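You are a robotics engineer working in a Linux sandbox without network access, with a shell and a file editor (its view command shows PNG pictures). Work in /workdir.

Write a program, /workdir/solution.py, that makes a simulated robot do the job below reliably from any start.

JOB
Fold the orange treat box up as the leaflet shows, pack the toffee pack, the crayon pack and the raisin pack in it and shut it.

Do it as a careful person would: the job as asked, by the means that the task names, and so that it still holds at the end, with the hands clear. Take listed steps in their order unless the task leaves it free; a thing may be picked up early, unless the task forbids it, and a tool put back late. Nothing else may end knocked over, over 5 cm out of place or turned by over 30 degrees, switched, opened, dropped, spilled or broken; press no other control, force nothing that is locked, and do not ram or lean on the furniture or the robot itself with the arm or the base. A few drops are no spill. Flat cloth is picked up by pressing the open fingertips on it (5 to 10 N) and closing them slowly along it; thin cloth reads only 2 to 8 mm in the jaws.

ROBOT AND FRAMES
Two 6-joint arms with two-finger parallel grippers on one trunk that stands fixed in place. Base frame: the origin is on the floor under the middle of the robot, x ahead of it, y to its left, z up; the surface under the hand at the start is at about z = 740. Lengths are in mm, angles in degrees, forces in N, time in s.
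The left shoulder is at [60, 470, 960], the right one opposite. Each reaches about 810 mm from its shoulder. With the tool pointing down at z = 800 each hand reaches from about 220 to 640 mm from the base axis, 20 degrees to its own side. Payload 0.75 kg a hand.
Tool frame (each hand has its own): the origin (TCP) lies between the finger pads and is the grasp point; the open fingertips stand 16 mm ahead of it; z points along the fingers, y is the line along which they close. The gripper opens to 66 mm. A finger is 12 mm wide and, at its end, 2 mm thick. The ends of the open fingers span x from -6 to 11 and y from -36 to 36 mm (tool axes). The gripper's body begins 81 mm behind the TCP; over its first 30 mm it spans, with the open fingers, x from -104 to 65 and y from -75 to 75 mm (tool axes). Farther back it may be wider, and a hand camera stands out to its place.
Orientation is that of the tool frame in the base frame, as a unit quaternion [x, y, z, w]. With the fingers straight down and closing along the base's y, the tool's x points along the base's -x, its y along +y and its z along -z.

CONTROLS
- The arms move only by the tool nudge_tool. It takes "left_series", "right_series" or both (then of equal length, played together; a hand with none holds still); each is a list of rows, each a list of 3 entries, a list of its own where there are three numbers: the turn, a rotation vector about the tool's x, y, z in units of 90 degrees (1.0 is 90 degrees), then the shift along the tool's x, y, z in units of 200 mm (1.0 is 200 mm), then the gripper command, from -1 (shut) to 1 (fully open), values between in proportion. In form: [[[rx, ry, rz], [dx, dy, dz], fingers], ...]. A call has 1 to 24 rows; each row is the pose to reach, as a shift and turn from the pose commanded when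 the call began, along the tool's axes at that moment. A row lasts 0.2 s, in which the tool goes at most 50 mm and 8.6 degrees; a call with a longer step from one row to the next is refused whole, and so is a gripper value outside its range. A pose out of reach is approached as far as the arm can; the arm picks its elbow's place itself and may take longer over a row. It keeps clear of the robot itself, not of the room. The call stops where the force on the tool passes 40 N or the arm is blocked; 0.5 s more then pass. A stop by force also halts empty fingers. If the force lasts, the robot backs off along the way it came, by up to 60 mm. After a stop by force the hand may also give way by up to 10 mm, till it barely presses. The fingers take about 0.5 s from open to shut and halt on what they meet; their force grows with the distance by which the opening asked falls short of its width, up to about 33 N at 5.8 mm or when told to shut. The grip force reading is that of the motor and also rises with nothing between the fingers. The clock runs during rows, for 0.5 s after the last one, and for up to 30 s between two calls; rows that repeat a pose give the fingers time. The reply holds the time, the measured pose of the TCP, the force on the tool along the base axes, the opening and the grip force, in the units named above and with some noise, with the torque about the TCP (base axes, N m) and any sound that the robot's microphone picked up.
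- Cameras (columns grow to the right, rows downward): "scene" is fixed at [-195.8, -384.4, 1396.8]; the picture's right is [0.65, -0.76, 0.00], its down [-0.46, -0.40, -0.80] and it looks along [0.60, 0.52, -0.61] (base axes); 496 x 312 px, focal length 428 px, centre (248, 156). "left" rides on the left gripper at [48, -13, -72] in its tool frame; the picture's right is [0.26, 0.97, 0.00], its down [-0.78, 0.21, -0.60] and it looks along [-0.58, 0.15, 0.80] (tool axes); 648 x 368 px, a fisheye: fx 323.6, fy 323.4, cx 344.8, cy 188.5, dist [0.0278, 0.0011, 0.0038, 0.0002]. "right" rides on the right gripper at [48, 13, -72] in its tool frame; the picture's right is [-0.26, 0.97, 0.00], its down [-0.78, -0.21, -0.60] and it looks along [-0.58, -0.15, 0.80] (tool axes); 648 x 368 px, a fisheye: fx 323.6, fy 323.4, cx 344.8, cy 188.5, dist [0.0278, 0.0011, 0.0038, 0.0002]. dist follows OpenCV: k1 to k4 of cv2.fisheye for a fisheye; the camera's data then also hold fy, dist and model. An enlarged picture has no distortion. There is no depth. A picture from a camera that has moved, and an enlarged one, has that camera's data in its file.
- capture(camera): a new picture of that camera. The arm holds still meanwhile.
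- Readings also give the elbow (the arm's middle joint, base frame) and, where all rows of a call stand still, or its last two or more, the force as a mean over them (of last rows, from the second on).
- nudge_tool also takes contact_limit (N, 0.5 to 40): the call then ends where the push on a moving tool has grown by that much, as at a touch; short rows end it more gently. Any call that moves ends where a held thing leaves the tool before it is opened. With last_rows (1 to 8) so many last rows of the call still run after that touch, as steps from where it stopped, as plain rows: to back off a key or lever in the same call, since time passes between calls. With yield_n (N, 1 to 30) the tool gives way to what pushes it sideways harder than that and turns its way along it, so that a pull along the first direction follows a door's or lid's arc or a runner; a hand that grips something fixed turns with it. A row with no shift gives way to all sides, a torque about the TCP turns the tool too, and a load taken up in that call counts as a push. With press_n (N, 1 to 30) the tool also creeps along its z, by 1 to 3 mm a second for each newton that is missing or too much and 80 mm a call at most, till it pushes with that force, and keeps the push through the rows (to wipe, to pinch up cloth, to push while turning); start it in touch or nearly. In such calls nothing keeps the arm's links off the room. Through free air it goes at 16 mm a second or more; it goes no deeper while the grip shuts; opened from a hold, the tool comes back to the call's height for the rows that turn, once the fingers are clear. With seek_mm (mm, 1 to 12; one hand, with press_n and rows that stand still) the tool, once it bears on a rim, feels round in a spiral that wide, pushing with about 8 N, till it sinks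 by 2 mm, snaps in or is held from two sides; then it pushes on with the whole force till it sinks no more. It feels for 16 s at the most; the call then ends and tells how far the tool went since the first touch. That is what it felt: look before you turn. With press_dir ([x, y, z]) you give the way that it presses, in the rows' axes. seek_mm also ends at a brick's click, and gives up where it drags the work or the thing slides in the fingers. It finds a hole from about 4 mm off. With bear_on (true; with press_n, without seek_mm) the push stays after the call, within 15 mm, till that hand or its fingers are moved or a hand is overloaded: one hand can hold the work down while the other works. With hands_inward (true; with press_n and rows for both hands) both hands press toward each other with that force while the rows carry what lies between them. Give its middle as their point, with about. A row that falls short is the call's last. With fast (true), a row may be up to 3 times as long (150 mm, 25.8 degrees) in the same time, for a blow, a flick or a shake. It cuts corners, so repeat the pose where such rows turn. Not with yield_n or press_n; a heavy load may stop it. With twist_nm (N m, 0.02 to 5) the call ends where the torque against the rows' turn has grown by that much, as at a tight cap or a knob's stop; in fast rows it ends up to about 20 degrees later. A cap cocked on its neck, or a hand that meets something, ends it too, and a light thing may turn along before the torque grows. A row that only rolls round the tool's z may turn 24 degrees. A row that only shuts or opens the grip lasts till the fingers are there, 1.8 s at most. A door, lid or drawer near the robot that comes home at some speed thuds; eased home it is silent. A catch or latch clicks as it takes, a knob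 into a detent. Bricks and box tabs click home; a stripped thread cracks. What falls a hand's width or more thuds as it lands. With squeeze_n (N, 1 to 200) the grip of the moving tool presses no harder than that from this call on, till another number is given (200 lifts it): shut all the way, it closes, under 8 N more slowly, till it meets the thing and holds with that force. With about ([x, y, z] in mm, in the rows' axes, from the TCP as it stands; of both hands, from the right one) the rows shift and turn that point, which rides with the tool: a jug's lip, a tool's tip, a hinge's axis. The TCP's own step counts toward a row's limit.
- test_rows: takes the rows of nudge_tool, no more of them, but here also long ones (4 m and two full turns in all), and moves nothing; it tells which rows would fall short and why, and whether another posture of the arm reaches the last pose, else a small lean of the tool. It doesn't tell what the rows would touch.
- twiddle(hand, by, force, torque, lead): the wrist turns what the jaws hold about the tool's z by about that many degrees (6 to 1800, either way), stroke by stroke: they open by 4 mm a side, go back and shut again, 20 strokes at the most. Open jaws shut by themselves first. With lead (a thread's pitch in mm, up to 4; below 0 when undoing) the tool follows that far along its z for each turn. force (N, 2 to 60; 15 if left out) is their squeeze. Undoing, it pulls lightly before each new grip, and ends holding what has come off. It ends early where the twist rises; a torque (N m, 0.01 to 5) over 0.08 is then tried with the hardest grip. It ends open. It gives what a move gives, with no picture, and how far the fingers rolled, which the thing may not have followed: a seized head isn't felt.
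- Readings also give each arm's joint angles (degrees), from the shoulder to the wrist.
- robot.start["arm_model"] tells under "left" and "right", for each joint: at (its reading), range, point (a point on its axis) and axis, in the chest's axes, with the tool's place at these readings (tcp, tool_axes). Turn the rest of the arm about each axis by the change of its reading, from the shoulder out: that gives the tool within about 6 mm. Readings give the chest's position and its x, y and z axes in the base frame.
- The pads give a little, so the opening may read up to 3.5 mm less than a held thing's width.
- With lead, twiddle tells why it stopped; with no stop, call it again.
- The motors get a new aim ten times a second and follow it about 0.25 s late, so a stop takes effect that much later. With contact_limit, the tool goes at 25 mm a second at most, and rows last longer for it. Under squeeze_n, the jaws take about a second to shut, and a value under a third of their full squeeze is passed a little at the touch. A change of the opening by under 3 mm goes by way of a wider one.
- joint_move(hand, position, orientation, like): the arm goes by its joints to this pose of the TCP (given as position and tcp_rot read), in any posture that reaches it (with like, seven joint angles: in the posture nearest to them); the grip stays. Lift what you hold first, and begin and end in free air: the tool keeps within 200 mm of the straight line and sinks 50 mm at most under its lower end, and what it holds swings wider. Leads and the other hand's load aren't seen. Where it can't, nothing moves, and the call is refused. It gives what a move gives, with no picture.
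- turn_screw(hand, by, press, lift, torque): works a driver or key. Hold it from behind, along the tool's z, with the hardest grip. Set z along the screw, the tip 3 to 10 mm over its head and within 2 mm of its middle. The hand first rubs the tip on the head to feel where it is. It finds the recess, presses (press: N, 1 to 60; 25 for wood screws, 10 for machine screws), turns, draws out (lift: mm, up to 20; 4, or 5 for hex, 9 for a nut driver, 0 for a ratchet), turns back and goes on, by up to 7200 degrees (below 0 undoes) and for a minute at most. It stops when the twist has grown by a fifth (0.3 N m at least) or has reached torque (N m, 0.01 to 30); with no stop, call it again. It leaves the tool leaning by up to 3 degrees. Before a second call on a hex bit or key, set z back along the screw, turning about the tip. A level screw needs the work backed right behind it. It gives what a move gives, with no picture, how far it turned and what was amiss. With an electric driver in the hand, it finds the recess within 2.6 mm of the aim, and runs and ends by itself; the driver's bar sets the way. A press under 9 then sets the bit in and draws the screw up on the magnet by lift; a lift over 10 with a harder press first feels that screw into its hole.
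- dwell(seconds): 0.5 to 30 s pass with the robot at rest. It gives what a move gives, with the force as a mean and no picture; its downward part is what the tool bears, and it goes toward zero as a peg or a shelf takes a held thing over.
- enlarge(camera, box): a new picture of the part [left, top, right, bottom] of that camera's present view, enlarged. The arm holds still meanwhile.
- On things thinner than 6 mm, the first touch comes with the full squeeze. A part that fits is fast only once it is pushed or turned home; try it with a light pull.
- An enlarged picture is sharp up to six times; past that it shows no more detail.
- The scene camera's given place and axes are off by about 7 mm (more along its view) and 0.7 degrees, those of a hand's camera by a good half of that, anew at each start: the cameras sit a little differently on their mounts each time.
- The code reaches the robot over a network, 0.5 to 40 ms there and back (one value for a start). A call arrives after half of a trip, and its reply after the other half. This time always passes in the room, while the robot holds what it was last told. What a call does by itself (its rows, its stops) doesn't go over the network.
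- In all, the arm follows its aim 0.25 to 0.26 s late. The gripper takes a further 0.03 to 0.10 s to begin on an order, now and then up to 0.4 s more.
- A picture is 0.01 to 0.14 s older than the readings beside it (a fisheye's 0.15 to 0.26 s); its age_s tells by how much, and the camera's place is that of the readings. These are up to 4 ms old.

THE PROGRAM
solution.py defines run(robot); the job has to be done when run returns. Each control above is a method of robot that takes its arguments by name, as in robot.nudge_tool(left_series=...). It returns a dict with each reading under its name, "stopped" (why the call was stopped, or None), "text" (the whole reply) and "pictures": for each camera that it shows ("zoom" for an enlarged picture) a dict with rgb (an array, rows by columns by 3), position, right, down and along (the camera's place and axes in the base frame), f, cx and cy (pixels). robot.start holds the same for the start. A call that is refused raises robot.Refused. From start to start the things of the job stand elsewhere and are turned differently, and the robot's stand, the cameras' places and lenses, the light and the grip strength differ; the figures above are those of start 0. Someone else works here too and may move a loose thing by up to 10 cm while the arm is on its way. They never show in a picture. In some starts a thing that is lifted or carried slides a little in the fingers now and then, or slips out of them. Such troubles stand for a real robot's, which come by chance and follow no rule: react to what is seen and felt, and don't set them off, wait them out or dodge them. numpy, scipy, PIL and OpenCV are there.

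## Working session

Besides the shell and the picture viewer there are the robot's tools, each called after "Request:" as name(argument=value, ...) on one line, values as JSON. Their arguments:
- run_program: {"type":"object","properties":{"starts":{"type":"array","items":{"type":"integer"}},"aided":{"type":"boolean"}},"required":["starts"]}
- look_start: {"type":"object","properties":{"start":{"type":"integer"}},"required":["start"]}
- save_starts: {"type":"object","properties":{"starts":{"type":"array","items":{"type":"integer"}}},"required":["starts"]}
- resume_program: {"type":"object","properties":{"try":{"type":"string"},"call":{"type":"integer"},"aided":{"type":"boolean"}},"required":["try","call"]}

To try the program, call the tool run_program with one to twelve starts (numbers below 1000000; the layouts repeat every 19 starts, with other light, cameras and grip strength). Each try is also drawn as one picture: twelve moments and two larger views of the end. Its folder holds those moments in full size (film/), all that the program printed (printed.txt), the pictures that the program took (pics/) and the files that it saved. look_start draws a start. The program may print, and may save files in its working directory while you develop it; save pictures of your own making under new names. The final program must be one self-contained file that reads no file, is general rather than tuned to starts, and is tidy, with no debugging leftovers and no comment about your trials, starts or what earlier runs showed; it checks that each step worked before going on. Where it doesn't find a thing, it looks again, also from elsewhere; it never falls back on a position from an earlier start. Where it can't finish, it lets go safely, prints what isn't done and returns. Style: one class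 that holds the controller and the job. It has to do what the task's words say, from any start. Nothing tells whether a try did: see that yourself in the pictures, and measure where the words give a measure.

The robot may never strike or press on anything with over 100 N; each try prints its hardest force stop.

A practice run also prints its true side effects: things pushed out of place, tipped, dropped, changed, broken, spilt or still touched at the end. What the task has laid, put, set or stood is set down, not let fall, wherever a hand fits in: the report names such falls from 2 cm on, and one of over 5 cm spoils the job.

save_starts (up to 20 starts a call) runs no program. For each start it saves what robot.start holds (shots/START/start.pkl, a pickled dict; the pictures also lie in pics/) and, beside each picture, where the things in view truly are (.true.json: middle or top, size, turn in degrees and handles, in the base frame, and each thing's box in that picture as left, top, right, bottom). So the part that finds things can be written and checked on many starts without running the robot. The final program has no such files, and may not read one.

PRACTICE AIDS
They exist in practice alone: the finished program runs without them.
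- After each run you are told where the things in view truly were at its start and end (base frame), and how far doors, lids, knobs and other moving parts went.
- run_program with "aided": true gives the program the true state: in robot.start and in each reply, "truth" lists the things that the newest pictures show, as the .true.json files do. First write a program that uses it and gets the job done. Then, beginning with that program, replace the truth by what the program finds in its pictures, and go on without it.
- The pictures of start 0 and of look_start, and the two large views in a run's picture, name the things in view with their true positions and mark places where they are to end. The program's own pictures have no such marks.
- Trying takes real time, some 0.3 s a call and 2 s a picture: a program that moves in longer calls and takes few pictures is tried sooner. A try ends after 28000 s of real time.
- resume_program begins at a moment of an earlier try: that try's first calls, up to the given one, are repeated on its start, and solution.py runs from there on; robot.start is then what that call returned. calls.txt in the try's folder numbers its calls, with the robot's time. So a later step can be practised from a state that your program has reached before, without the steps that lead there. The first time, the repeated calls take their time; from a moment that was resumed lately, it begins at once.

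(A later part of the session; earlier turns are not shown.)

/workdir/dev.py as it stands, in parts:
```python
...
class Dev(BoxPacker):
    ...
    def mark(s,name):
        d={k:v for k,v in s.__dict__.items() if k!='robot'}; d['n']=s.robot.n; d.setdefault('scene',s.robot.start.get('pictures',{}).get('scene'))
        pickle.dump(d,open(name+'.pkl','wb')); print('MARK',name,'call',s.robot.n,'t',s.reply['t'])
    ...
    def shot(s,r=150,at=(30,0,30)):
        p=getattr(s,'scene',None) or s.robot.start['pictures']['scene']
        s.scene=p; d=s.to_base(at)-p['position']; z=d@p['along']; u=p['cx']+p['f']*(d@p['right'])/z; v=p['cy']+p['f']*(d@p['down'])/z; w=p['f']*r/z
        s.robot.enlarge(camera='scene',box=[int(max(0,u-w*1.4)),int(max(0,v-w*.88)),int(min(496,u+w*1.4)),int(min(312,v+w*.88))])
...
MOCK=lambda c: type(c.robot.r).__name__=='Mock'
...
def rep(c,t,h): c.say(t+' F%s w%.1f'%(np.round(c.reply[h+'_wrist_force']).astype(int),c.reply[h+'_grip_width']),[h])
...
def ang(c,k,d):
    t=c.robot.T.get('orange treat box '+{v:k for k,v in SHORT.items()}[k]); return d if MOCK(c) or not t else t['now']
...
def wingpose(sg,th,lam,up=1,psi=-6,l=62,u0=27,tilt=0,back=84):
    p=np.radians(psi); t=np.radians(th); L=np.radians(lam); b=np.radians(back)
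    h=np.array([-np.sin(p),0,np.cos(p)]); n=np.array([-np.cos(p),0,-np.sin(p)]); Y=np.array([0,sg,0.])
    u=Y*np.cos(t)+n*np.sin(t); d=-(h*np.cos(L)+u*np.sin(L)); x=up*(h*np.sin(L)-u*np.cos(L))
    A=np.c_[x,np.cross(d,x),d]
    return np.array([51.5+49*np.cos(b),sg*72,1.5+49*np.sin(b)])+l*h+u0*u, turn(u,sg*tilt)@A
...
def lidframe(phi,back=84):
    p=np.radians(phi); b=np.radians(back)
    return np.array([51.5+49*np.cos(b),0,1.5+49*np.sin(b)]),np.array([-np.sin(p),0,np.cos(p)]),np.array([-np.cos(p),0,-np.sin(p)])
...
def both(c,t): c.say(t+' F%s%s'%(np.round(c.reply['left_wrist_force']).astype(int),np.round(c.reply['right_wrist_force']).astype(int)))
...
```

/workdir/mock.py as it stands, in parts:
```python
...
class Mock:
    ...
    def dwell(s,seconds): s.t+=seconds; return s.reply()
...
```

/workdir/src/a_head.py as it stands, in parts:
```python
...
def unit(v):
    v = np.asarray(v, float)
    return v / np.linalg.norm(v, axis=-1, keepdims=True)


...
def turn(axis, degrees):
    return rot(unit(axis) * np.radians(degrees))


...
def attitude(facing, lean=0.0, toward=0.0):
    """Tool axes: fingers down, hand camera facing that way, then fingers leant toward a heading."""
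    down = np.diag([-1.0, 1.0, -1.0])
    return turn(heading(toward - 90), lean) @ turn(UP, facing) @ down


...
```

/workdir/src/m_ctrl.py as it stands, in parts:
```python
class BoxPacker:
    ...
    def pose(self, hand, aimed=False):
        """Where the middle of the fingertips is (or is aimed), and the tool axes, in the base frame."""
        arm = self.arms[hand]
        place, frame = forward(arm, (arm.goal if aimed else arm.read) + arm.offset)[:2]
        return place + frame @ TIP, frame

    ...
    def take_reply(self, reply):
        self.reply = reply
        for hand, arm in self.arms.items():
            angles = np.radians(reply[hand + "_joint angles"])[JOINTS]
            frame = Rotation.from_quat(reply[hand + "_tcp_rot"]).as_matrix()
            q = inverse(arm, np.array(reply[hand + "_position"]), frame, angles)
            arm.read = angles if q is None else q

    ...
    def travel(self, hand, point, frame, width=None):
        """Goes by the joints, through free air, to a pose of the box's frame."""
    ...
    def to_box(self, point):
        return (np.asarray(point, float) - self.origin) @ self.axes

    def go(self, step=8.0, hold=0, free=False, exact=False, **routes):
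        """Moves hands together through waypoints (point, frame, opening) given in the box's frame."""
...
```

Request:
resume_program(try="058_start5", call=298, aided=true)

```text
start 5: the program ran to its end; ended at 600 s after 33 calls; force stops 0; side effects: none; picture: runs/060_start5/film.png
truly, at the start (base frame, mm): orange treat box middle [399.0, 89.0, 741.0], turned -88.0 degrees; toffee pack middle [337.0, -168.0, 749.0], turned -99.0 degrees; orange treat box inside top [403.0, 89.0, 743.0], turned -88.0 degrees; crayon pack middle [540.0, -110.0, 748.0], turned -93.0 degrees; raisin pack middle [519.0, -186.0, 749.0], turned -90.0 degrees; orange treat box back wall middle [475.0, 91.0, 741.0], turned to -0.0 degrees (shut 90.0, open 0.0); orange treat box front wall middle [323.0, 86.0, 741.0], turned to 0.0 degrees (shut 90.0, open 0.0); orange treat box left outer wall middle [395.0, 197.0, 741.0], turned to -0.0 degrees (shut 90.0, open 0.0); orange treat box left back ear middle [470.0, 193.0, 741.0], turned to 0.0 degrees (shut 90.0, open 0.0); orange treat box left front ear middle [321.0, 188.0, 741.0], turned to -0.0 degrees (shut 90.0, open 0.0); orange treat box left wall top middle [394.0, 224.0, 741.0], turned to -0.0 degrees (shut 90.0, open 0.0); orange treat box right outer wall middle [403.0, -19.0, 741.0], turned to -0.0 degrees (shut 90.0, open 0.0); orange treat box left inner wall middle [393.0, 251.0, 741.0], turned to 0.0 degrees (shut 90.0, open 0.0); orange treat box right back ear middle [477.0, -11.0, 741.0], turned to 0.0 degrees (shut 90.0, open 0.0); orange treat box right front ear middle [328.0, -16.0, 741.0], turned to -0.0 degrees (shut 90.0, open 0.0); orange treat box lid middle [549.0, 94.0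, 741.0], turned to -0.0 degrees (shut 90.0, open 0.0)
truly, at the end (base frame, mm): orange treat box middle [384.0, 41.0, 741.0], turned -78.0 degrees; toffee pack middle [377.0, 82.0, 752.0], turned -80.0 degrees; orange treat box inside top [388.0, 42.0, 743.0], turned -78.0 degrees; crayon pack middle [390.0, 32.0, 751.0], turned -77.0 degrees; raisin pack middle [402.0, -13.0, 752.0], turned -77.0 degrees; orange treat box tuck flap middle [332.0, 30.0, 842.0], turned to 43.5 degrees (shut 90.0, open 0.0); orange treat box left lid wing middle [367.0, 112.0, 804.0], turned to 87.4 degrees (shut 90.0, open 0.0); orange treat box lid middle [393.0, 43.0, 818.0], turned to 55.1 degrees (shut 90.0, open 0.0); orange treat box left wall top middle [367.0, 120.0, 791.0], turned to 80.1 degrees (shut 90.0, open 0.0); orange treat box left front ear middle [338.0, 113.0, 765.0], turned to 89.4 degrees (shut 90.0, open 0.0); orange treat box left inner wall middle [367.0, 116.0, 768.0], turned to 99.0 degrees (shut 90.0, open 0.0); orange treat box front wall middle [333.0, 30.0, 766.0], turned to 88.7 degrees (shut 90.0, open 0.0); orange treat box left outer wall middle [366.0, 123.0, 766.0], turned to 89.5 degrees (shut 90.0, open 0.0); orange treat box right lid wing middle [398.0, -30.0, 804.0], turned to 87.4 degrees (shut 90.0, open 0.0); orange treat box right wall top middle [401.0, -37.0, 791.0], turned to 86.3 degrees (shut 90.0, open 0.0); orange treat box back wall middle [434.0, 52.0, 766.0], turned to 91.0 degrees (shut 90.0, open 0.0)
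truly, parts that move: orange treat box back wall turns from 90 (shut) to 0 (open) degrees: -0 at the start, -0 to 91 on the way, 91 at the end; orange treat box front wall turns from 90 (shut) to 0 (open) degrees: 0 at the start, 0 to 88.8 on the way, 88.7 at the end; orange treat box left outer wall turns from 90 (shut) to 0 (open) degrees: -0 at the start, -0 to 89.5 on the way, 89.5 at the end; orange treat box left back ear turns from 90 (shut) to 0 (open) degrees: 0 at the start, 0 to 89.4 on the way, 89.4 at the end; orange treat box left front ear turns from 90 (shut) to 0 (open) degrees: -0 at the start, -0 to 89.4 on the way, 89.4 at the end; orange treat box left wall top turns from 90 (shut) to 0 (open) degrees: -0 at the start, -0 to 80.1 on the way, 80.1 at the end; orange treat box right outer wall turns from 90 (shut) to 0 (open) degrees: -0 at the start, -0 to 89.4 on the way, 89.4 at the end; orange treat box left inner wall turns from 90 (shut) to 0 (open) degrees: 0 at the start, 0 to 99 on the way, 99 at the end
MARK handed call 314 t 567.5
318 tuck 60 F[0 0 1][-2 -2  3] L[-9.9 35.8 98.3] e[-1.   0.8 -1.6] R[-51.5 -11.7 100.9] e[0.8 3.3 2.9] box[-5.  2.  1.] 4 t0 F=89 B=88 LID=58 TK=60 lfe=89 lbe=89 lo=90 lt=80 li=99 lw=87 rw=87
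319 tuck 90 F[0 0 1][-2 -4  3] L[-10.   35.9  98.1] e[-1.2  0.9 -1.8] R[-42.9 -12.3  87.9] e[0.2 2.7 3. ] box[9. 2. 1.] 5 t0 F=89 LID=65 TK=60 lfe=89 lbe=89 lo=90 lt=80 li=99 rt=87 lw=88 rw=88 B~88
320 tuck 112 F[0 0 1][-2 -4  3] L[-10.2  36.   97.8] e[-1.4  1.  -2.1] R[-35.7 -12.2  82.5] e[0.2 2.8 1.9] box[17.  3.  1.] 6 t0 F=89 LID=67 TK=59 lfe=89 rfe=89 lbe=89 lo=90 lt=80 li=99 lw=88 rw=88 B~88
322 insisted F[0 0 1][-1 -4  2] L[-10.6  35.9  97.7] e[-1.8  0.9 -2.2] R[-36.6 -13.7  80.8] e[-0.7  1.3  0.2] box[21.  3.  1.] 7 t0 F=89 LID=68 TK=56 lfe=89 rfe=89 lbe=89 lo=90 lt=80 li=99 lw=88 rw=88 B~89
MARK tucked call 322 t 578.0
323 phi 61 F[1 0 2][0 1 3] L[-12.8  34.8  96. ] e[-0.2 -0.2  1.5] R[-40.2 -14.9  73.7] e[-1.8  0.1 -0.6] box[22.  3.  1.] 7 t0 F=89 LID=70 TK=55 lfe=89 rfe=89 lbe=89 lo=90 lt=80 li=99 lw=88 rw=88 B~89
324 phi 70 F[ 0 -1  2][1 1 2] L[-19.7  34.6  83.1] e[-0.8 -0.4  0.6] R[-44.3 -14.8  65.1] e[-2.4  0.2 -1.6] box[22.  3.  1.] 7 t0 F=89 LID=73 TK=55 lfe=89 rfe=89 lbe=89 lo=90 lt=80 li=99 lw=88 rw=88 B~89
325 phi 79 F[1 0 7][-1  1  2] L[-22.6  33.2  72.3] e[ 0.5 -1.8  2.8] R[-47.  -17.8  58. ] e[-1.4 -2.8 -2.3] box[22.  2.  1.] 7 t0 F=89 LID=78 TK=44 lfe=89 rfe=89 lbe=89 lo=90 lt=80 li=99 lw=88 rw=88 B~90
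326 away F[ 2 -1  7][ 0  4 -2] L[-22.9  33.2  71.9] e[ 0.3 -1.8  2.4] R[-76.1 -71.3 112.6] e[-1.1 -1.3  2.6] box[22.  2.  1.] 7 t0 F=89 B=90 LID=78 TK=44 lfe=89 lbe=89 lo=90 lt=80 li=99 lw=88 rw=88
327 home F[-2  6 20][ 0  4 -2] L[-21.3  27.7  71.1] e[ 4.1 -7.3 19.6] R[-76.  -71.5 112.6] e[-1.  -1.5  2.6] box[24. -2.  1.] 8 t0 F=89 B=91 LID=78 TK=44 lfe=89 lbe=89 lo=90 lt=80 li=99 lw=88 rw=88
328 pressed F[ 3 -8 17][-1  3 -1] L[-21.7  28.3  71.2] e[-0.4  0.7  0.1] R[-76.  -71.7 112.7] e[-1.  -1.7  2.7] box[24. -2.  2.] 8 t0 F=89 B=91 LID=78 TK=44 lfe=89 lbe=89 lo=90 lt=80 li=99 lw=88 rw=88
MARK home call 328 t 587.0
329 off F[-1  0 -2][-1  4 -2] L[-23.9  34.6 113.8] e[ 1.5 -0.4  0.9] R[-76.  -71.9 112.8] e[-1.  -1.9  2.8] box[21.  2.  1.] 7 t0 F=89 LID=55 TK=44 lfe=89 rfe=89 lbe=89 lo=90 lt=80 li=99 lw=87 rw=87 B~91
330 later F[ 0 -1 -1][-1  2 -1] L[-22.8  32.5 118.1] e[ 2.6 -2.5  5.2] R[-75.8 -72.1 114.2] e[-0.8 -2.1  4.2] box[21.  2.  1.] 7 t0 F=89 LID=55 TK=44 lfe=89 rfe=89 lbe=89 lo=90 lt=80 li=99 lw=87 rw=87 B~91
```

```bash
cd /workdir
grep MARK runs/060_start5/printed.txt; grep -A3 "MARK down" runs/060_start5/printed.txt
cat >> dev.py <<'E'
def ridge(phi,th,sa=30,sb=24,y=0,gap=0,face=90):
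    H,h,n=lidframe(phi,87); t=np.radians(th); u=h*np.cos(t)+n*np.sin(t); o=h*np.sin(t)-n*np.cos(t)
    a=H+(100-sa)*h-1.5*n; b=H+100*h+sb*u+1.5*o; d=unit(a-b); a=a+d*gap; b=b-d*gap
    return (a+b)/2+[0,y,0],turn((0,1,0),np.degrees(np.arctan2(-d[2],d[0])))@attitude(face),np.linalg.norm(a-b)
def shut2(c,h='left',phi0=45,top=110):
    G=lambda *r,**k:c.go(**k,**{h:list(r)})
    p,A,w=ridge(phi0,40,gap=3); c.travel(h,p+[0,0,50],A,w); G((p+[0,0,15],),step=20,exact=True)
    G(ridge(phi0+3,45),step=5,hold=1); rep(c,'on',h)
    for f,t in ((52,60),(54,80),(56,95),(58,top)):
        G(ridge(f,t),step=5,hold=1); rep(c,'fold %d %d'%(f,t),h)
    c.mark('tucked')
    for f in (64,70,76):
        G(ridge(f,top-(f-58)/3),step=5,hold=1); rep(c,'down %d'%f,h)
    A=turn((0,1,0),-38)@attitude(90); d=A[:,1]*np.sign(A[0,1])
    def P(f,off=0):
        H,hh,n=lidframe(f,87); return (H+72*hh-(1.5+off)*n-d*30,A,60)
    G(P(76),step=6,hold=1); rep(c,'opened',h)
    G(P(84),P(92),step=5,hold=1); rep(c,'home',h); G(P(92,-5),step=5,hold=3); rep(c,'pressed',h); c.mark('home')
    G(P(90,5),P(90,70),step=10,hold=3); rep(c,'off',h); c.take_reply(c.robot.dwell(seconds=10)); rep(c,'later',h)
E
cat > ex/e37.py <<'E'
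def run(robot):
    c=Dev(robot,state='/workdir/runs/060_start5/down.pkl'); tb=(lambda:None) if MOCK(c) else c.true_box
    h='right'; sg=-1; end=56; p=c.to_box(c.pose('left')[0]); c.go(step=15,left=[(p+[0,25,8],),(p+[0,70,70],)])
    p,A=wingpose(sg,92,10,-1,psi=end); c.options=dict(squeeze_n=200); c.go(step=20,hold=2,**{h:[(p,A,12)]}); both(c,'open')
    c.go(step=10,hold=1,**{h:[(p+[-40,0,3],),(p+[-42,sg*45,6],),(p+[0,sg*120,70],attitude(0,30,0),0)]}); both(c,'off'); tb(); c.mark('free')
    shut2(c,phi0=ang(c,'LID',48)-3); c.shot(110,(0,0,50))
E
./b ex/e37.py && python3 mock.py 5 | grep -v "^[0-9]"
```

```text
MARK down call 309 t 556.9
MARK handed call 314 t 567.5
MARK tucked call 322 t 578.0
MARK home call 328 t 587.0
MARK down call 309 t 556.9
312 on lid F[ 1 -2  3][-1  3  6] L[ -8.   34.6 101.1] e[ 0.9 -0.4  1.3] R[-14.2 -74.   58.7] e[-4.4 -4.4 -3.9] box[-0. -3.  3.] -2 t1 F=89 LID=58 TK=14 rfe=89 rbe=89 lt=80 ro=89 rt=87 ri=92 lw=87 rw=92 B~88
313 open F[1 0 3][0 1 1] L[ -8.1  34.8 100.7] e[ 0.7 -0.2  0.9] R[ -9.4 -73.7  60.2] e[ 0.4 -2.6 -2.3] box[-11.  -2.   1.] 4 t0 F=89 LID=50 TK=32 rfe=89 rbe=89 lt=80 ro=89 rt=87 ri=92 lw=87 rw=87 B~88
314 off F[1 1 3][ 0  1 -2] L[-9.  35.3 99.6] e[-0.2  0.3 -0.3] R[ -49.2 -129.5  119.1] e[0.7 1.5 6.6] box[-12.  -1.   1.] 5 t0 B=88 LID=50 TK=32 lfe=89 lbe=89 lo=90 lt=80 li=99 rt=87 lw=87 rw=87 F~89
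   ROOM call 2 table 37 platform 10 bucket 401
MARK free call 312 t 8.1
MARK tucked call 323 t 26.0Traceback (most recent call last):
  File "/workdir/mock.py", line 50, in <module>
    G['run'](m)
    ~~~~~~~~^^^
  File "/workdir/solution.py", line 855, in run
    shut2(c,phi0=ang(c,'LID',48)-3); c.shot(110,(0,0,50))
    ~~~~~^^^^^^^^^^^^^^^^^^^^^^^^^^
  File "/workdir/solution.py", line 843, in shut2
    G(ridge(f,top-(f-58)/3),step=5,hold=1); rep(c,'down %d'%f,h)
    ~^^^^^^^^^^^^^^^^^^^^^^^^^^^^^^^^^^^^^
  File "/workdir/solution.py", line 836, in <lambda>
    G=lambda *r,**k:c.go(**k,**{h:list(r)})
                    ~~~~^^^^^^^^^^^^^^^^^^^
  File "/workdir/solution.py", line 375, in go
    paths[hand] = self.plan(hand, poses, step)
                  ~~~~~~~~~^^^^^^^^^^^^^^^^^^^
  File "/workdir/solution.py", line 309, in plan
    raise GiveUp("the %s hand cannot reach %s" % (hand, np.round(to_tip)))
<run_path>.GiveUp: the left hand cannot reach [339.  35. 817.]
```

```bash
cd /workdir; ls; wc -l src/*.py dev.py; cat ex/e37.py
```

```text
__pycache__
b
core0.py
core1.py
des.py
dev.py
ex
geo.py
kin.py
kin0.py
last
lib.py
mock.py
mont.py
pics
plot.py
pnp5.pkl
pnp6.pkl
runs
shots
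solution.py
src
start0
t.py
t2.py
t3.py
v
vis0.py
  140 src/a_head.py
   54 src/b_box.py
  184 src/m_ctrl.py
  471 dev.py
  849 total
def run(robot):
    c=Dev(robot,state='/workdir/runs/060_start5/down.pkl'); tb=(lambda:None) if MOCK(c) else c.true_box
    h='right'; sg=-1; end=56; p=c.to_box(c.pose('left')[0]); c.go(step=15,left=[(p+[0,25,8],),(p+[0,70,70],)])
    p,A=wingpose(sg,92,10,-1,psi=end); c.options=dict(squeeze_n=200); c.go(step=20,hold=2,**{h:[(p,A,12)]}); both(c,'open')
    c.go(step=10,hold=1,**{h:[(p+[-40,0,3],),(p+[-42,sg*45,6],),(p+[0,sg*120,70],attitude(0,30,0),0)]}); both(c,'off'); tb(); c.mark('free')
    shut2(c,phi0=ang(c,'LID',48)-3); c.shot(110,(0,0,50))
```

```bash
cd /workdir; cat src/a_head.py src/b_box.py src/m_ctrl.py
```

```text
"""Folds the roll-end treat box, packs three small packs into it and shuts it."""
import re
from types import SimpleNamespace

import cv2
import numpy as np
from scipy import ndimage
from scipy.spatial.transform import Rotation

HANDS = ("left", "right")
TABLE = 740.0
TIP = np.array([3.5, 0.0, 16.0])
FULL = 66.0
JOINTS = [0, 1, 3, 4, 5, 6]
JOINT_LOW = np.radians([-170, -100, 10, -172, -100, -173])
JOINT_HIGH = np.radians([170, 68, 174, 172, 122, 173])
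# How far each joint trails its command after turning backward (row 0) and forward (row 1).
JOINT_LAG = np.radians([[0.16, 1.4, 0.6, 0.1, 0.25, 0.15], [-0.15, -0.6, -0.35, -0.25, -0.25, -0.1]])
LAG_SPREAD = np.radians([0.2, 0.7, 0.5, 0.4, 0.3, 0.2])
JOINT_STIFFNESS = np.array([40.0, 230.0, 190.0, 9.0, 33.0, 9.0])
SOFT_JOINTS = np.array([1.0, 0.0, 0.0, 1.0, 1.0, 1.0])
# The hand behind its fingers, as (lowest corner, highest corner) in tool axes.
HAND_BLOCKS = np.array([
    [[-20, -75, -100], [22, 75, -73]], [[-40, -25, -135], [12, 25, -98]], [[-113, -22, -138], [-38, 22, -92]],
    [[20, -24, -92], [63, 24, -68]], [[-42, -42, -225], [42, 42, -135]]], float)
UP = np.array([0.0, 0.0, 1.0])


class GiveUp(Exception):
    """A step of the job could not be done."""


def unit(v):
    v = np.asarray(v, float)
    return v / np.linalg.norm(v, axis=-1, keepdims=True)


def rot(v):
    """Rotation matrix of a rotation vector in radians."""
    angle = np.sqrt(v[0] ** 2 + v[1] ** 2 + v[2] ** 2)
    if angle < 1e-12:
        return np.eye(3)
    x, y, z = np.asarray(v) / angle
    k = np.array([[0, -z, y], [z, 0, -x], [-y, x, 0]])
    return np.eye(3) + np.sin(angle) * k + (1 - np.cos(angle)) * k @ k


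def rotvec(matrix):
    return Rotation.from_matrix(matrix).as_rotvec()


def turn(axis, degrees):
    return rot(unit(axis) * np.radians(degrees))


def heading(degrees):
    return np.array([np.cos(np.radians(degrees)), np.sin(np.radians(degrees)), 0.0])


def attitude(facing, lean=0.0, toward=0.0):
    """Tool axes: fingers down, hand camera facing that way, then fingers leant toward a heading."""
    down = np.diag([-1.0, 1.0, -1.0])
    return turn(heading(toward - 90), lean) @ turn(UP, facing) @ down


def make_arm(start, hand):
    model, chest = start["arm_model"][hand], np.array(start["chest position"])
    rest = np.radians(model["at"])[JOINTS]
    return SimpleNamespace(
        rest=rest, points=np.array(model["point"])[JOINTS] + chest, axes=unit(np.array(model["axis"])[JOINTS]),
        tcp=np.array(model["tcp"]) + chest, frame=Rotation.from_matrix(np.array(model["tool_axes"]).T).as_matrix(),
        offset=np.zeros(6), mount=np.zeros(6), lag=JOINT_LAG.copy(),
        sent=rest.copy(), goal=rest.copy(), read=rest.copy(), width=FULL, push=np.zeros(3),
        lead=np.zeros(6), extra=np.zeros(6))


def forward(arm, q):
    """Pose of the TCP at joint angles q, with the joints' points and axes."""
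    frame, shift, points, axes = np.eye(3), np.zeros(3), [], []
    for axis, point, angle in zip(arm.axes, arm.points, q - arm.rest):
        points.append(frame @ point + shift)
        axes.append(frame @ axis)
        step = rot(axis * angle)
        shift = shift + frame @ (point - step @ point)
        frame = frame @ step
    return frame @ arm.tcp + shift, frame @ arm.frame, np.array(points), np.array(axes)


def inverse(arm, place, frame, q):
    """Joint angles near q for a pose of the TCP, or None."""
    q = q.copy()
    for _ in range(40):
        p, r, points, axes = forward(arm, q)
        miss = np.r_[place - p, rotvec(frame @ r.T)]
        if np.abs(miss[:3]).max() < 0.01 and np.abs(miss[3:]).max() < 1e-4:
            return q
        step = np.linalg.lstsq(np.vstack([np.cross(axes, p - points).T, axes.T]), miss, rcond=None)[0]
        q += step * min(1.0, 0.3 / np.abs(step).max())
    return None


def deflection(arm, q, force):
    """How far the joints must be commanded beyond q for the fingertips to push with a force."""
    place, frame, points, axes = forward(arm, q + arm.offset)
    return np.cross(axes, place + frame @ TIP - points) @ force / 1000 / JOINT_STIFFNESS


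def hand_blocks(width):
    """The hand with its fingers at an opening, as blocks in tool axes."""
    slices = [(-5, 11, 0, 7, 4, 16), (-11, 14, 1, 13, -12, 4), (-18, 18, 2, 19, -28, -12), (-27, 28, 4, 27, -73, -28)]
    fingers = [[[x0, min(ys), z0], [x1, max(ys), z1]] for x0, x1, y0, y1, z0, z1 in slices for side in (-1, 1)
               for ys in [(side * (width / 2 + y0), side * (width / 2 + y1))]]
    return np.r_[HAND_BLOCKS, fingers]


def block_points(blocks, spacing=14.0):
    """Points along the edges of blocks."""
    points = []
    for low, high in blocks:
        grid = np.stack(np.meshgrid(*(np.linspace(a, b, 2 + int((b - a) / spacing)) for a, b in zip(low, high))), -1)
        points.append(grid[((grid == low) | (grid == high)).sum(-1) >= 2])
    return np.concatenate(points)


def gap_to_blocks(points, blocks):
    beyond = np.maximum(blocks[:, 0] - points[:, None], points[:, None] - blocks[:, 1])
    return (np.linalg.norm(beyond.clip(0), axis=-1) + beyond.max(-1).clip(None, 0)).min()


def arm_gap(arms, angles, widths):
    """The least distance between the two hands and forearms."""
    shapes = []
    for hand in HANDS:
        place, frame, joints, _ = forward(arms[hand], angles[hand])
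        blocks = hand_blocks(widths[hand])
        forearm = joints[4] + np.linspace(0, 1, 12)[:, None] * (joints[2] - joints[4])
        shapes.append((place, frame, blocks, block_points(blocks) @ frame.T + place, forearm))
    return min(min(gap_to_blocks((other[3] - place) @ frame, blocks),
                   gap_to_blocks((other[4] - place) @ frame, blocks) - 35)
               for (place, frame, blocks, _, _), other in zip(shapes, shapes[::-1]))
# The box's own frame: origin under the middle of its floor, x toward the lid, y to the left, z up.
CARD = 3.0


def both_sides(half):
    return half + [(x, -y) for x, y in half[::-1]]


def box_panels():
    """Each panel of the flat blank: its parent, a point of its crease, the way out from there, its outline."""
    panels = {
        "floor": (None, (0, 0), (1, 0), both_sides([(-51.5, 83.2), (51.5, 83.2)])),
        "front": ("floor", (-51.5, 0), (-1, 0),
                  both_sides([(-89.5, 0.5), (-91, 5.5), (-95, 9.3), (-100, 10.7), (-100, 81.7), (-51.5, 81.7)])),
        "back": ("floor", (51.5, 0), (1, 0), both_sides([(51.5, 81.7), (100.5, 81.7)])),
        "lid": ("back", (100.5, 0), (1, 0), both_sides([(100.5, 73), (200.6, 73)])),
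        "tuck": ("lid", (200.6, 0), (1, 0),
                 both_sides([(200.6, 68.2), (221, 68.2), (229, 67.5), (236, 63), (241, 56), (242.7, 46)]))}
    ear = [(98.5, 80), (96.5, 104), (81, 128.3), (57.5, 128.3), (54, 124.5), (54, 80)]
    for side, sign in zip(HANDS, (1, -1)):
        for name, parent, crease, outline in (
                ("back ear", "back", 80, ear), ("front ear", "front", 80, [(-x, y) for x, y in ear]),
                ("outer", "floor", 83.2, [(-52.7, 83.2), (-52.7, 132.2), (52.7, 132.2), (52.7, 83.2)]),
                ("top", side + " outer", 132.2, [(-52.7, 132.2), (-52.7, 134), (-48.7, 134), (-48.7, 139),
                                                 (48.7, 139), (48.7, 134), (52.7, 134), (52.7, 132.2)]),
                ("inner", side + " top", 139, [(-48.7, 139), (-45.8, 187.5), (-9.7, 187.5), (-8, 190.5),
                                               (8, 190.5), (9.7, 187.5), (45.8, 187.5), (48.7, 139)]),
                ("wing", "lid", 72, [(102.5, 72), (104, 79), (109, 86), (118, 95), (130, 104), (145, 112.6),
                                     (179, 112.6), (194, 73.5), (194, 72)])):
            panels[side + " " + name] = (parent, (0, sign * crease), (0, sign), [(x, sign * y) for x, y in outline])
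    return {name: SimpleNamespace(parent=parent, crease=np.r_[crease, CARD / 2], axis=np.cross(np.r_[out, 0.0], UP),
                                  outline=np.array(outline, float))
            for name, (parent, crease, out, outline) in panels.items()}


PANELS = box_panels()


def folded(angles):
    """For each panel, the turn and the shift that take points of the flat blank to where these folds put them."""
    places = {None: (np.eye(3), np.zeros(3))}
    for name, panel in PANELS.items():
        frame, shift = places[panel.parent]
        step = rot(panel.axis * np.radians(angles.get(name, 0.0)))
        places[name] = frame @ step, shift + frame @ (panel.crease - step @ panel.crease)
    return places


def on_panel(angles, name, point):
    """Where a point of the flat blank is, on a panel folded by these angles."""
    frame, shift = folded(angles)[name]
    return frame @ np.asarray(point, float) + shift




class BoxPacker:
    """Drives both arms and does the job."""

    def __init__(self, robot):
        self.robot = robot
        self.reply = robot.start
        self.arms = {hand: make_arm(robot.start, hand) for hand in HANDS}
        self.origin, self.axes = np.zeros(3), np.eye(3)
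        self.options = {}

    # ------------------------------------------------------------------ arms

    def pose(self, hand, aimed=False):
        """Where the middle of the fingertips is (or is aimed), and the tool axes, in the base frame."""
        arm = self.arms[hand]
        place, frame = forward(arm, (arm.goal if aimed else arm.read) + arm.offset)[:2]
        return place + frame @ TIP, frame

    def joints_for(self, hand, tip, frame, near=None):
        """Joint readings that put the fingertips at a pose, or None where it is out of reach."""
        arm = self.arms[hand]
        q = inverse(arm, tip - frame @ TIP, frame, (arm.goal if near is None else near) + arm.offset)
        if q is None or np.any(q - arm.offset < JOINT_LOW) or np.any(q - arm.offset > JOINT_HIGH):
            return None
        return q - arm.offset

    def take_reply(self, reply):
        self.reply = reply
        for hand, arm in self.arms.items():
            angles = np.radians(reply[hand + "_joint angles"])[JOINTS]
            frame = Rotation.from_quat(reply[hand + "_tcp_rot"]).as_matrix()
            q = inverse(arm, np.array(reply[hand + "_position"]), frame, angles)
            arm.read = angles if q is None else q

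    def send(self, tracks):
        """Plays, for each hand, an equally long list of (joint command, opening)."""
        count = len(next(iter(tracks.values())))
        before = {hand: self.arms[hand].sent for hand in tracks}
        rows = []
        for k in range(count):
            parts = 1
            for hand, track in tracks.items():
                a, b = (forward(self.arms[hand], q) for q in (before[hand], track[k][0]))
                size = max(np.linalg.norm(a[0] - b[0]) / 46, np.linalg.norm(rotvec(a[1].T @ b[1])) / 0.14)
                parts = max(parts, int(np.ceil(size)))
            for part in range(1, parts + 1):
                rows.append({hand: (before[hand] + (track[k][0] - before[hand]) * part / parts, track[k][1])
                             for hand, track in tracks.items()})
            before = {hand: track[k][0] for hand, track in tracks.items()}
        for first in range(0, len(rows), 24):
            batch, series = rows[first:first + 24], {}
            for hand in tracks:
                arm = self.arms[hand]
                p0, r0 = forward(arm, arm.sent)[:2]
                series[hand + "_series"] = [
                    [(rotvec(r0.T @ r) / (np.pi / 2)).tolist(), (r0.T @ (p - p0) / 200).tolist(), 2 * width / FULL - 1]
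                    for (p, r, _, _), width in ((forward(arm, row[hand][0]), row[hand][1]) for row in batch)]
            self.take_reply(self.robot.nudge_tool(**series, **self.options))
            self.options = {}
            stopped = self.reply["stopped"] or ("out of reach" if "out of reach" in self.reply["text"] else "")
            for hand in tracks:
                arm = self.arms[hand]
                arm.sent, arm.width = batch[-1][hand]
                if stopped:
                    arm.sent = arm.read.copy()
            if "left the tool" in stopped:
                done = first + int(re.search(r"row (\d+)", stopped).group(1)) - 1
                return self.send({hand: [row[hand] for row in rows[done:]] for hand in tracks})
            if stopped:
                for hand in tracks:
                    self.arms[hand].goal = self.arms[hand].read.copy()
                raise GiveUp("a move was cut short: " + stopped)

    def follow(self, paths, hold=0, free=True):
        """Follows lists of (joint readings, opening), leading each joint by what friction holds it back."""
        count = max(len(path) for path in paths.values()) + hold
        tracks, runs = {}, {}
        for hand, path in paths.items():
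            arm = self.arms[hand]
            at, command, run, track = arm.read.copy(), arm.sent - arm.lead, np.zeros(6), []
            for k in range(count):
                q, width = path[min(k, len(path) - 1)]
                step = q - at
                moves = np.abs(step) > np.radians(0.03)
                command = np.where(moves, q - np.where(step > 0, arm.lag[1], arm.lag[0]), command)
                run = np.where(moves, np.where(run * step > 0, run + step, step), run)
                at = np.where(moves, q, at)
                arm.lead = arm.extra + (deflection(arm, q, arm.push) if arm.push.any() else 0)
                track.append((command + arm.lead, width))
            arm.goal, tracks[hand], runs[hand] = path[-1][0], track, run
        self.send(tracks)
        if free and hold:
            for hand, run in runs.items():
                arm = self.arms[hand]
                for j in np.flatnonzero(np.abs(run) > np.radians(0.1)):
                    side = int(run[j] > 0)
                    arm.lag[side, j] += 0.6 * (arm.read[j] - arm.sent[j] - arm.lag[side, j])
                arm.lag = np.clip(arm.lag, JOINT_LAG - LAG_SPREAD, JOINT_LAG + LAG_SPREAD)

    def plan(self, hand, poses, step=8.0):
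        """Joint path along straight lines through poses (tip, frame, opening) of the base frame."""
        arm = self.arms[hand]
        tip, frame = self.pose(hand, aimed=True)
        q, width, path = arm.goal, arm.width, []
        for to_tip, to_frame, to_width in poses:
            to_width = width if to_width is None else to_width
            twist = rotvec(frame.T @ to_frame)
            parts = int(max(1, np.ceil(np.linalg.norm(to_tip - tip) / step),
                            np.ceil(np.degrees(np.linalg.norm(twist)) / min(7.0, step / 2))))
            for t in np.arange(1, parts + 1) / parts:
                q = self.joints_for(hand, tip + (to_tip - tip) * t, frame @ rot(twist * t), q)
                if q is None:
                    raise GiveUp("the %s hand cannot reach %s" % (hand, np.round(to_tip)))
                path.append((q, width + (to_width - width) * t))
            tip, frame, width = to_tip, to_frame, to_width
        return path

    def settle(self, hands, within=0.8, tries=3):
        """Corrects hands in free air until their fingertips are where they are aimed."""
        for _ in range(tries):
            late = [hand for hand in hands
                    if np.linalg.norm(self.pose(hand)[0] - self.pose(hand, aimed=True)[0]) > within]
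            if not late:
                return
            self.follow({hand: [(self.arms[hand].goal, self.arms[hand].width)] for hand in late}, hold=1)

    def insist(self, hands, tries=2):
        """Leans harder on what holds the hands back from where they are aimed."""
        for _ in range(tries):
            for hand in hands:
                arm = self.arms[hand]
                arm.extra = np.clip(arm.extra + (arm.goal - arm.read) * SOFT_JOINTS, -0.09, 0.09)
            self.follow({hand: [(self.arms[hand].goal, self.arms[hand].width)] for hand in hands}, hold=1, free=False)

    def posture(self, hand, tip, frame):
        """Joint readings for a pose with the wrist not flipped, or None."""
        arm = self.arms[hand]
        for roll, twist in ((0, 0), (1.4, 0), (-1.4, 0), (0, 2), (0, -2), (1.4, 2), (1.4, -2), (-1.4, 2), (-1.4, -2)):
            q = inverse(arm, tip - frame @ TIP, frame, np.array([arm.rest[0], 0.6, 1.6, roll, 1.0, twist]))
            if q is not None:
                q = (q - arm.offset + np.pi) % (2 * np.pi) - np.pi
                if q[4] > 0 and np.all(q > JOINT_LOW) and np.all(q < JOINT_HIGH):
                    return q
        return None

    def travel(self, hand, point, frame, width=None):
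        """Goes by the joints, through free air, to a pose of the box's frame."""
        arm = self.arms[hand]
        q = self.posture(hand, self.to_base(point), self.axes @ frame)
        if q is None:
            raise GiveUp("the %s hand cannot reach %s" % (hand, np.round(self.to_base(point))))
        parts = 1 + int(np.abs(q - arm.goal).max() / 0.13)
        width = arm.width if width is None else width
        self.follow({hand: [(arm.goal + (q - arm.goal) * (k + 1) / parts, width) for k in range(parts)]})

    def press(self, hand, force):
        """Bears down on what the fingertips touch, without sliding, until the hand is moved again."""
        arm = self.arms[hand]
        lead = deflection(arm, arm.read, -force * UP)
        slack = (arm.lag[0] - arm.lag[1]) / 2
        command = arm.read - arm.lag.mean(0) + lead + np.clip(lead, -slack, slack)
        arm.goal = arm.read.copy()
        self.send({hand: [(arm.sent + (command - arm.sent) * t, arm.width) for t in (0.5, 1.0)]})

    def to_base(self, point):
        return self.origin + self.axes @ np.asarray(point, float)

    def to_box(self, point):
        return (np.asarray(point, float) - self.origin) @ self.axes

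    def go(self, step=8.0, hold=0, free=False, exact=False, **routes):
        """Moves hands together through waypoints (point, frame, opening) given in the box's frame."""
        paths = {}
        for hand, route in routes.items():
            frame, poses = self.pose(hand, aimed=True)[1], []
            for point, *more in route:
                frame = self.axes @ more[0] if more and more[0] is not None else frame
                poses.append((self.to_base(point), frame, more[1] if len(more) > 1 else None))
            paths[hand] = self.plan(hand, poses, step)
        self.follow(paths, hold=max(hold, int(exact)), free=free or exact)
        if exact:
            self.settle(list(routes))
```

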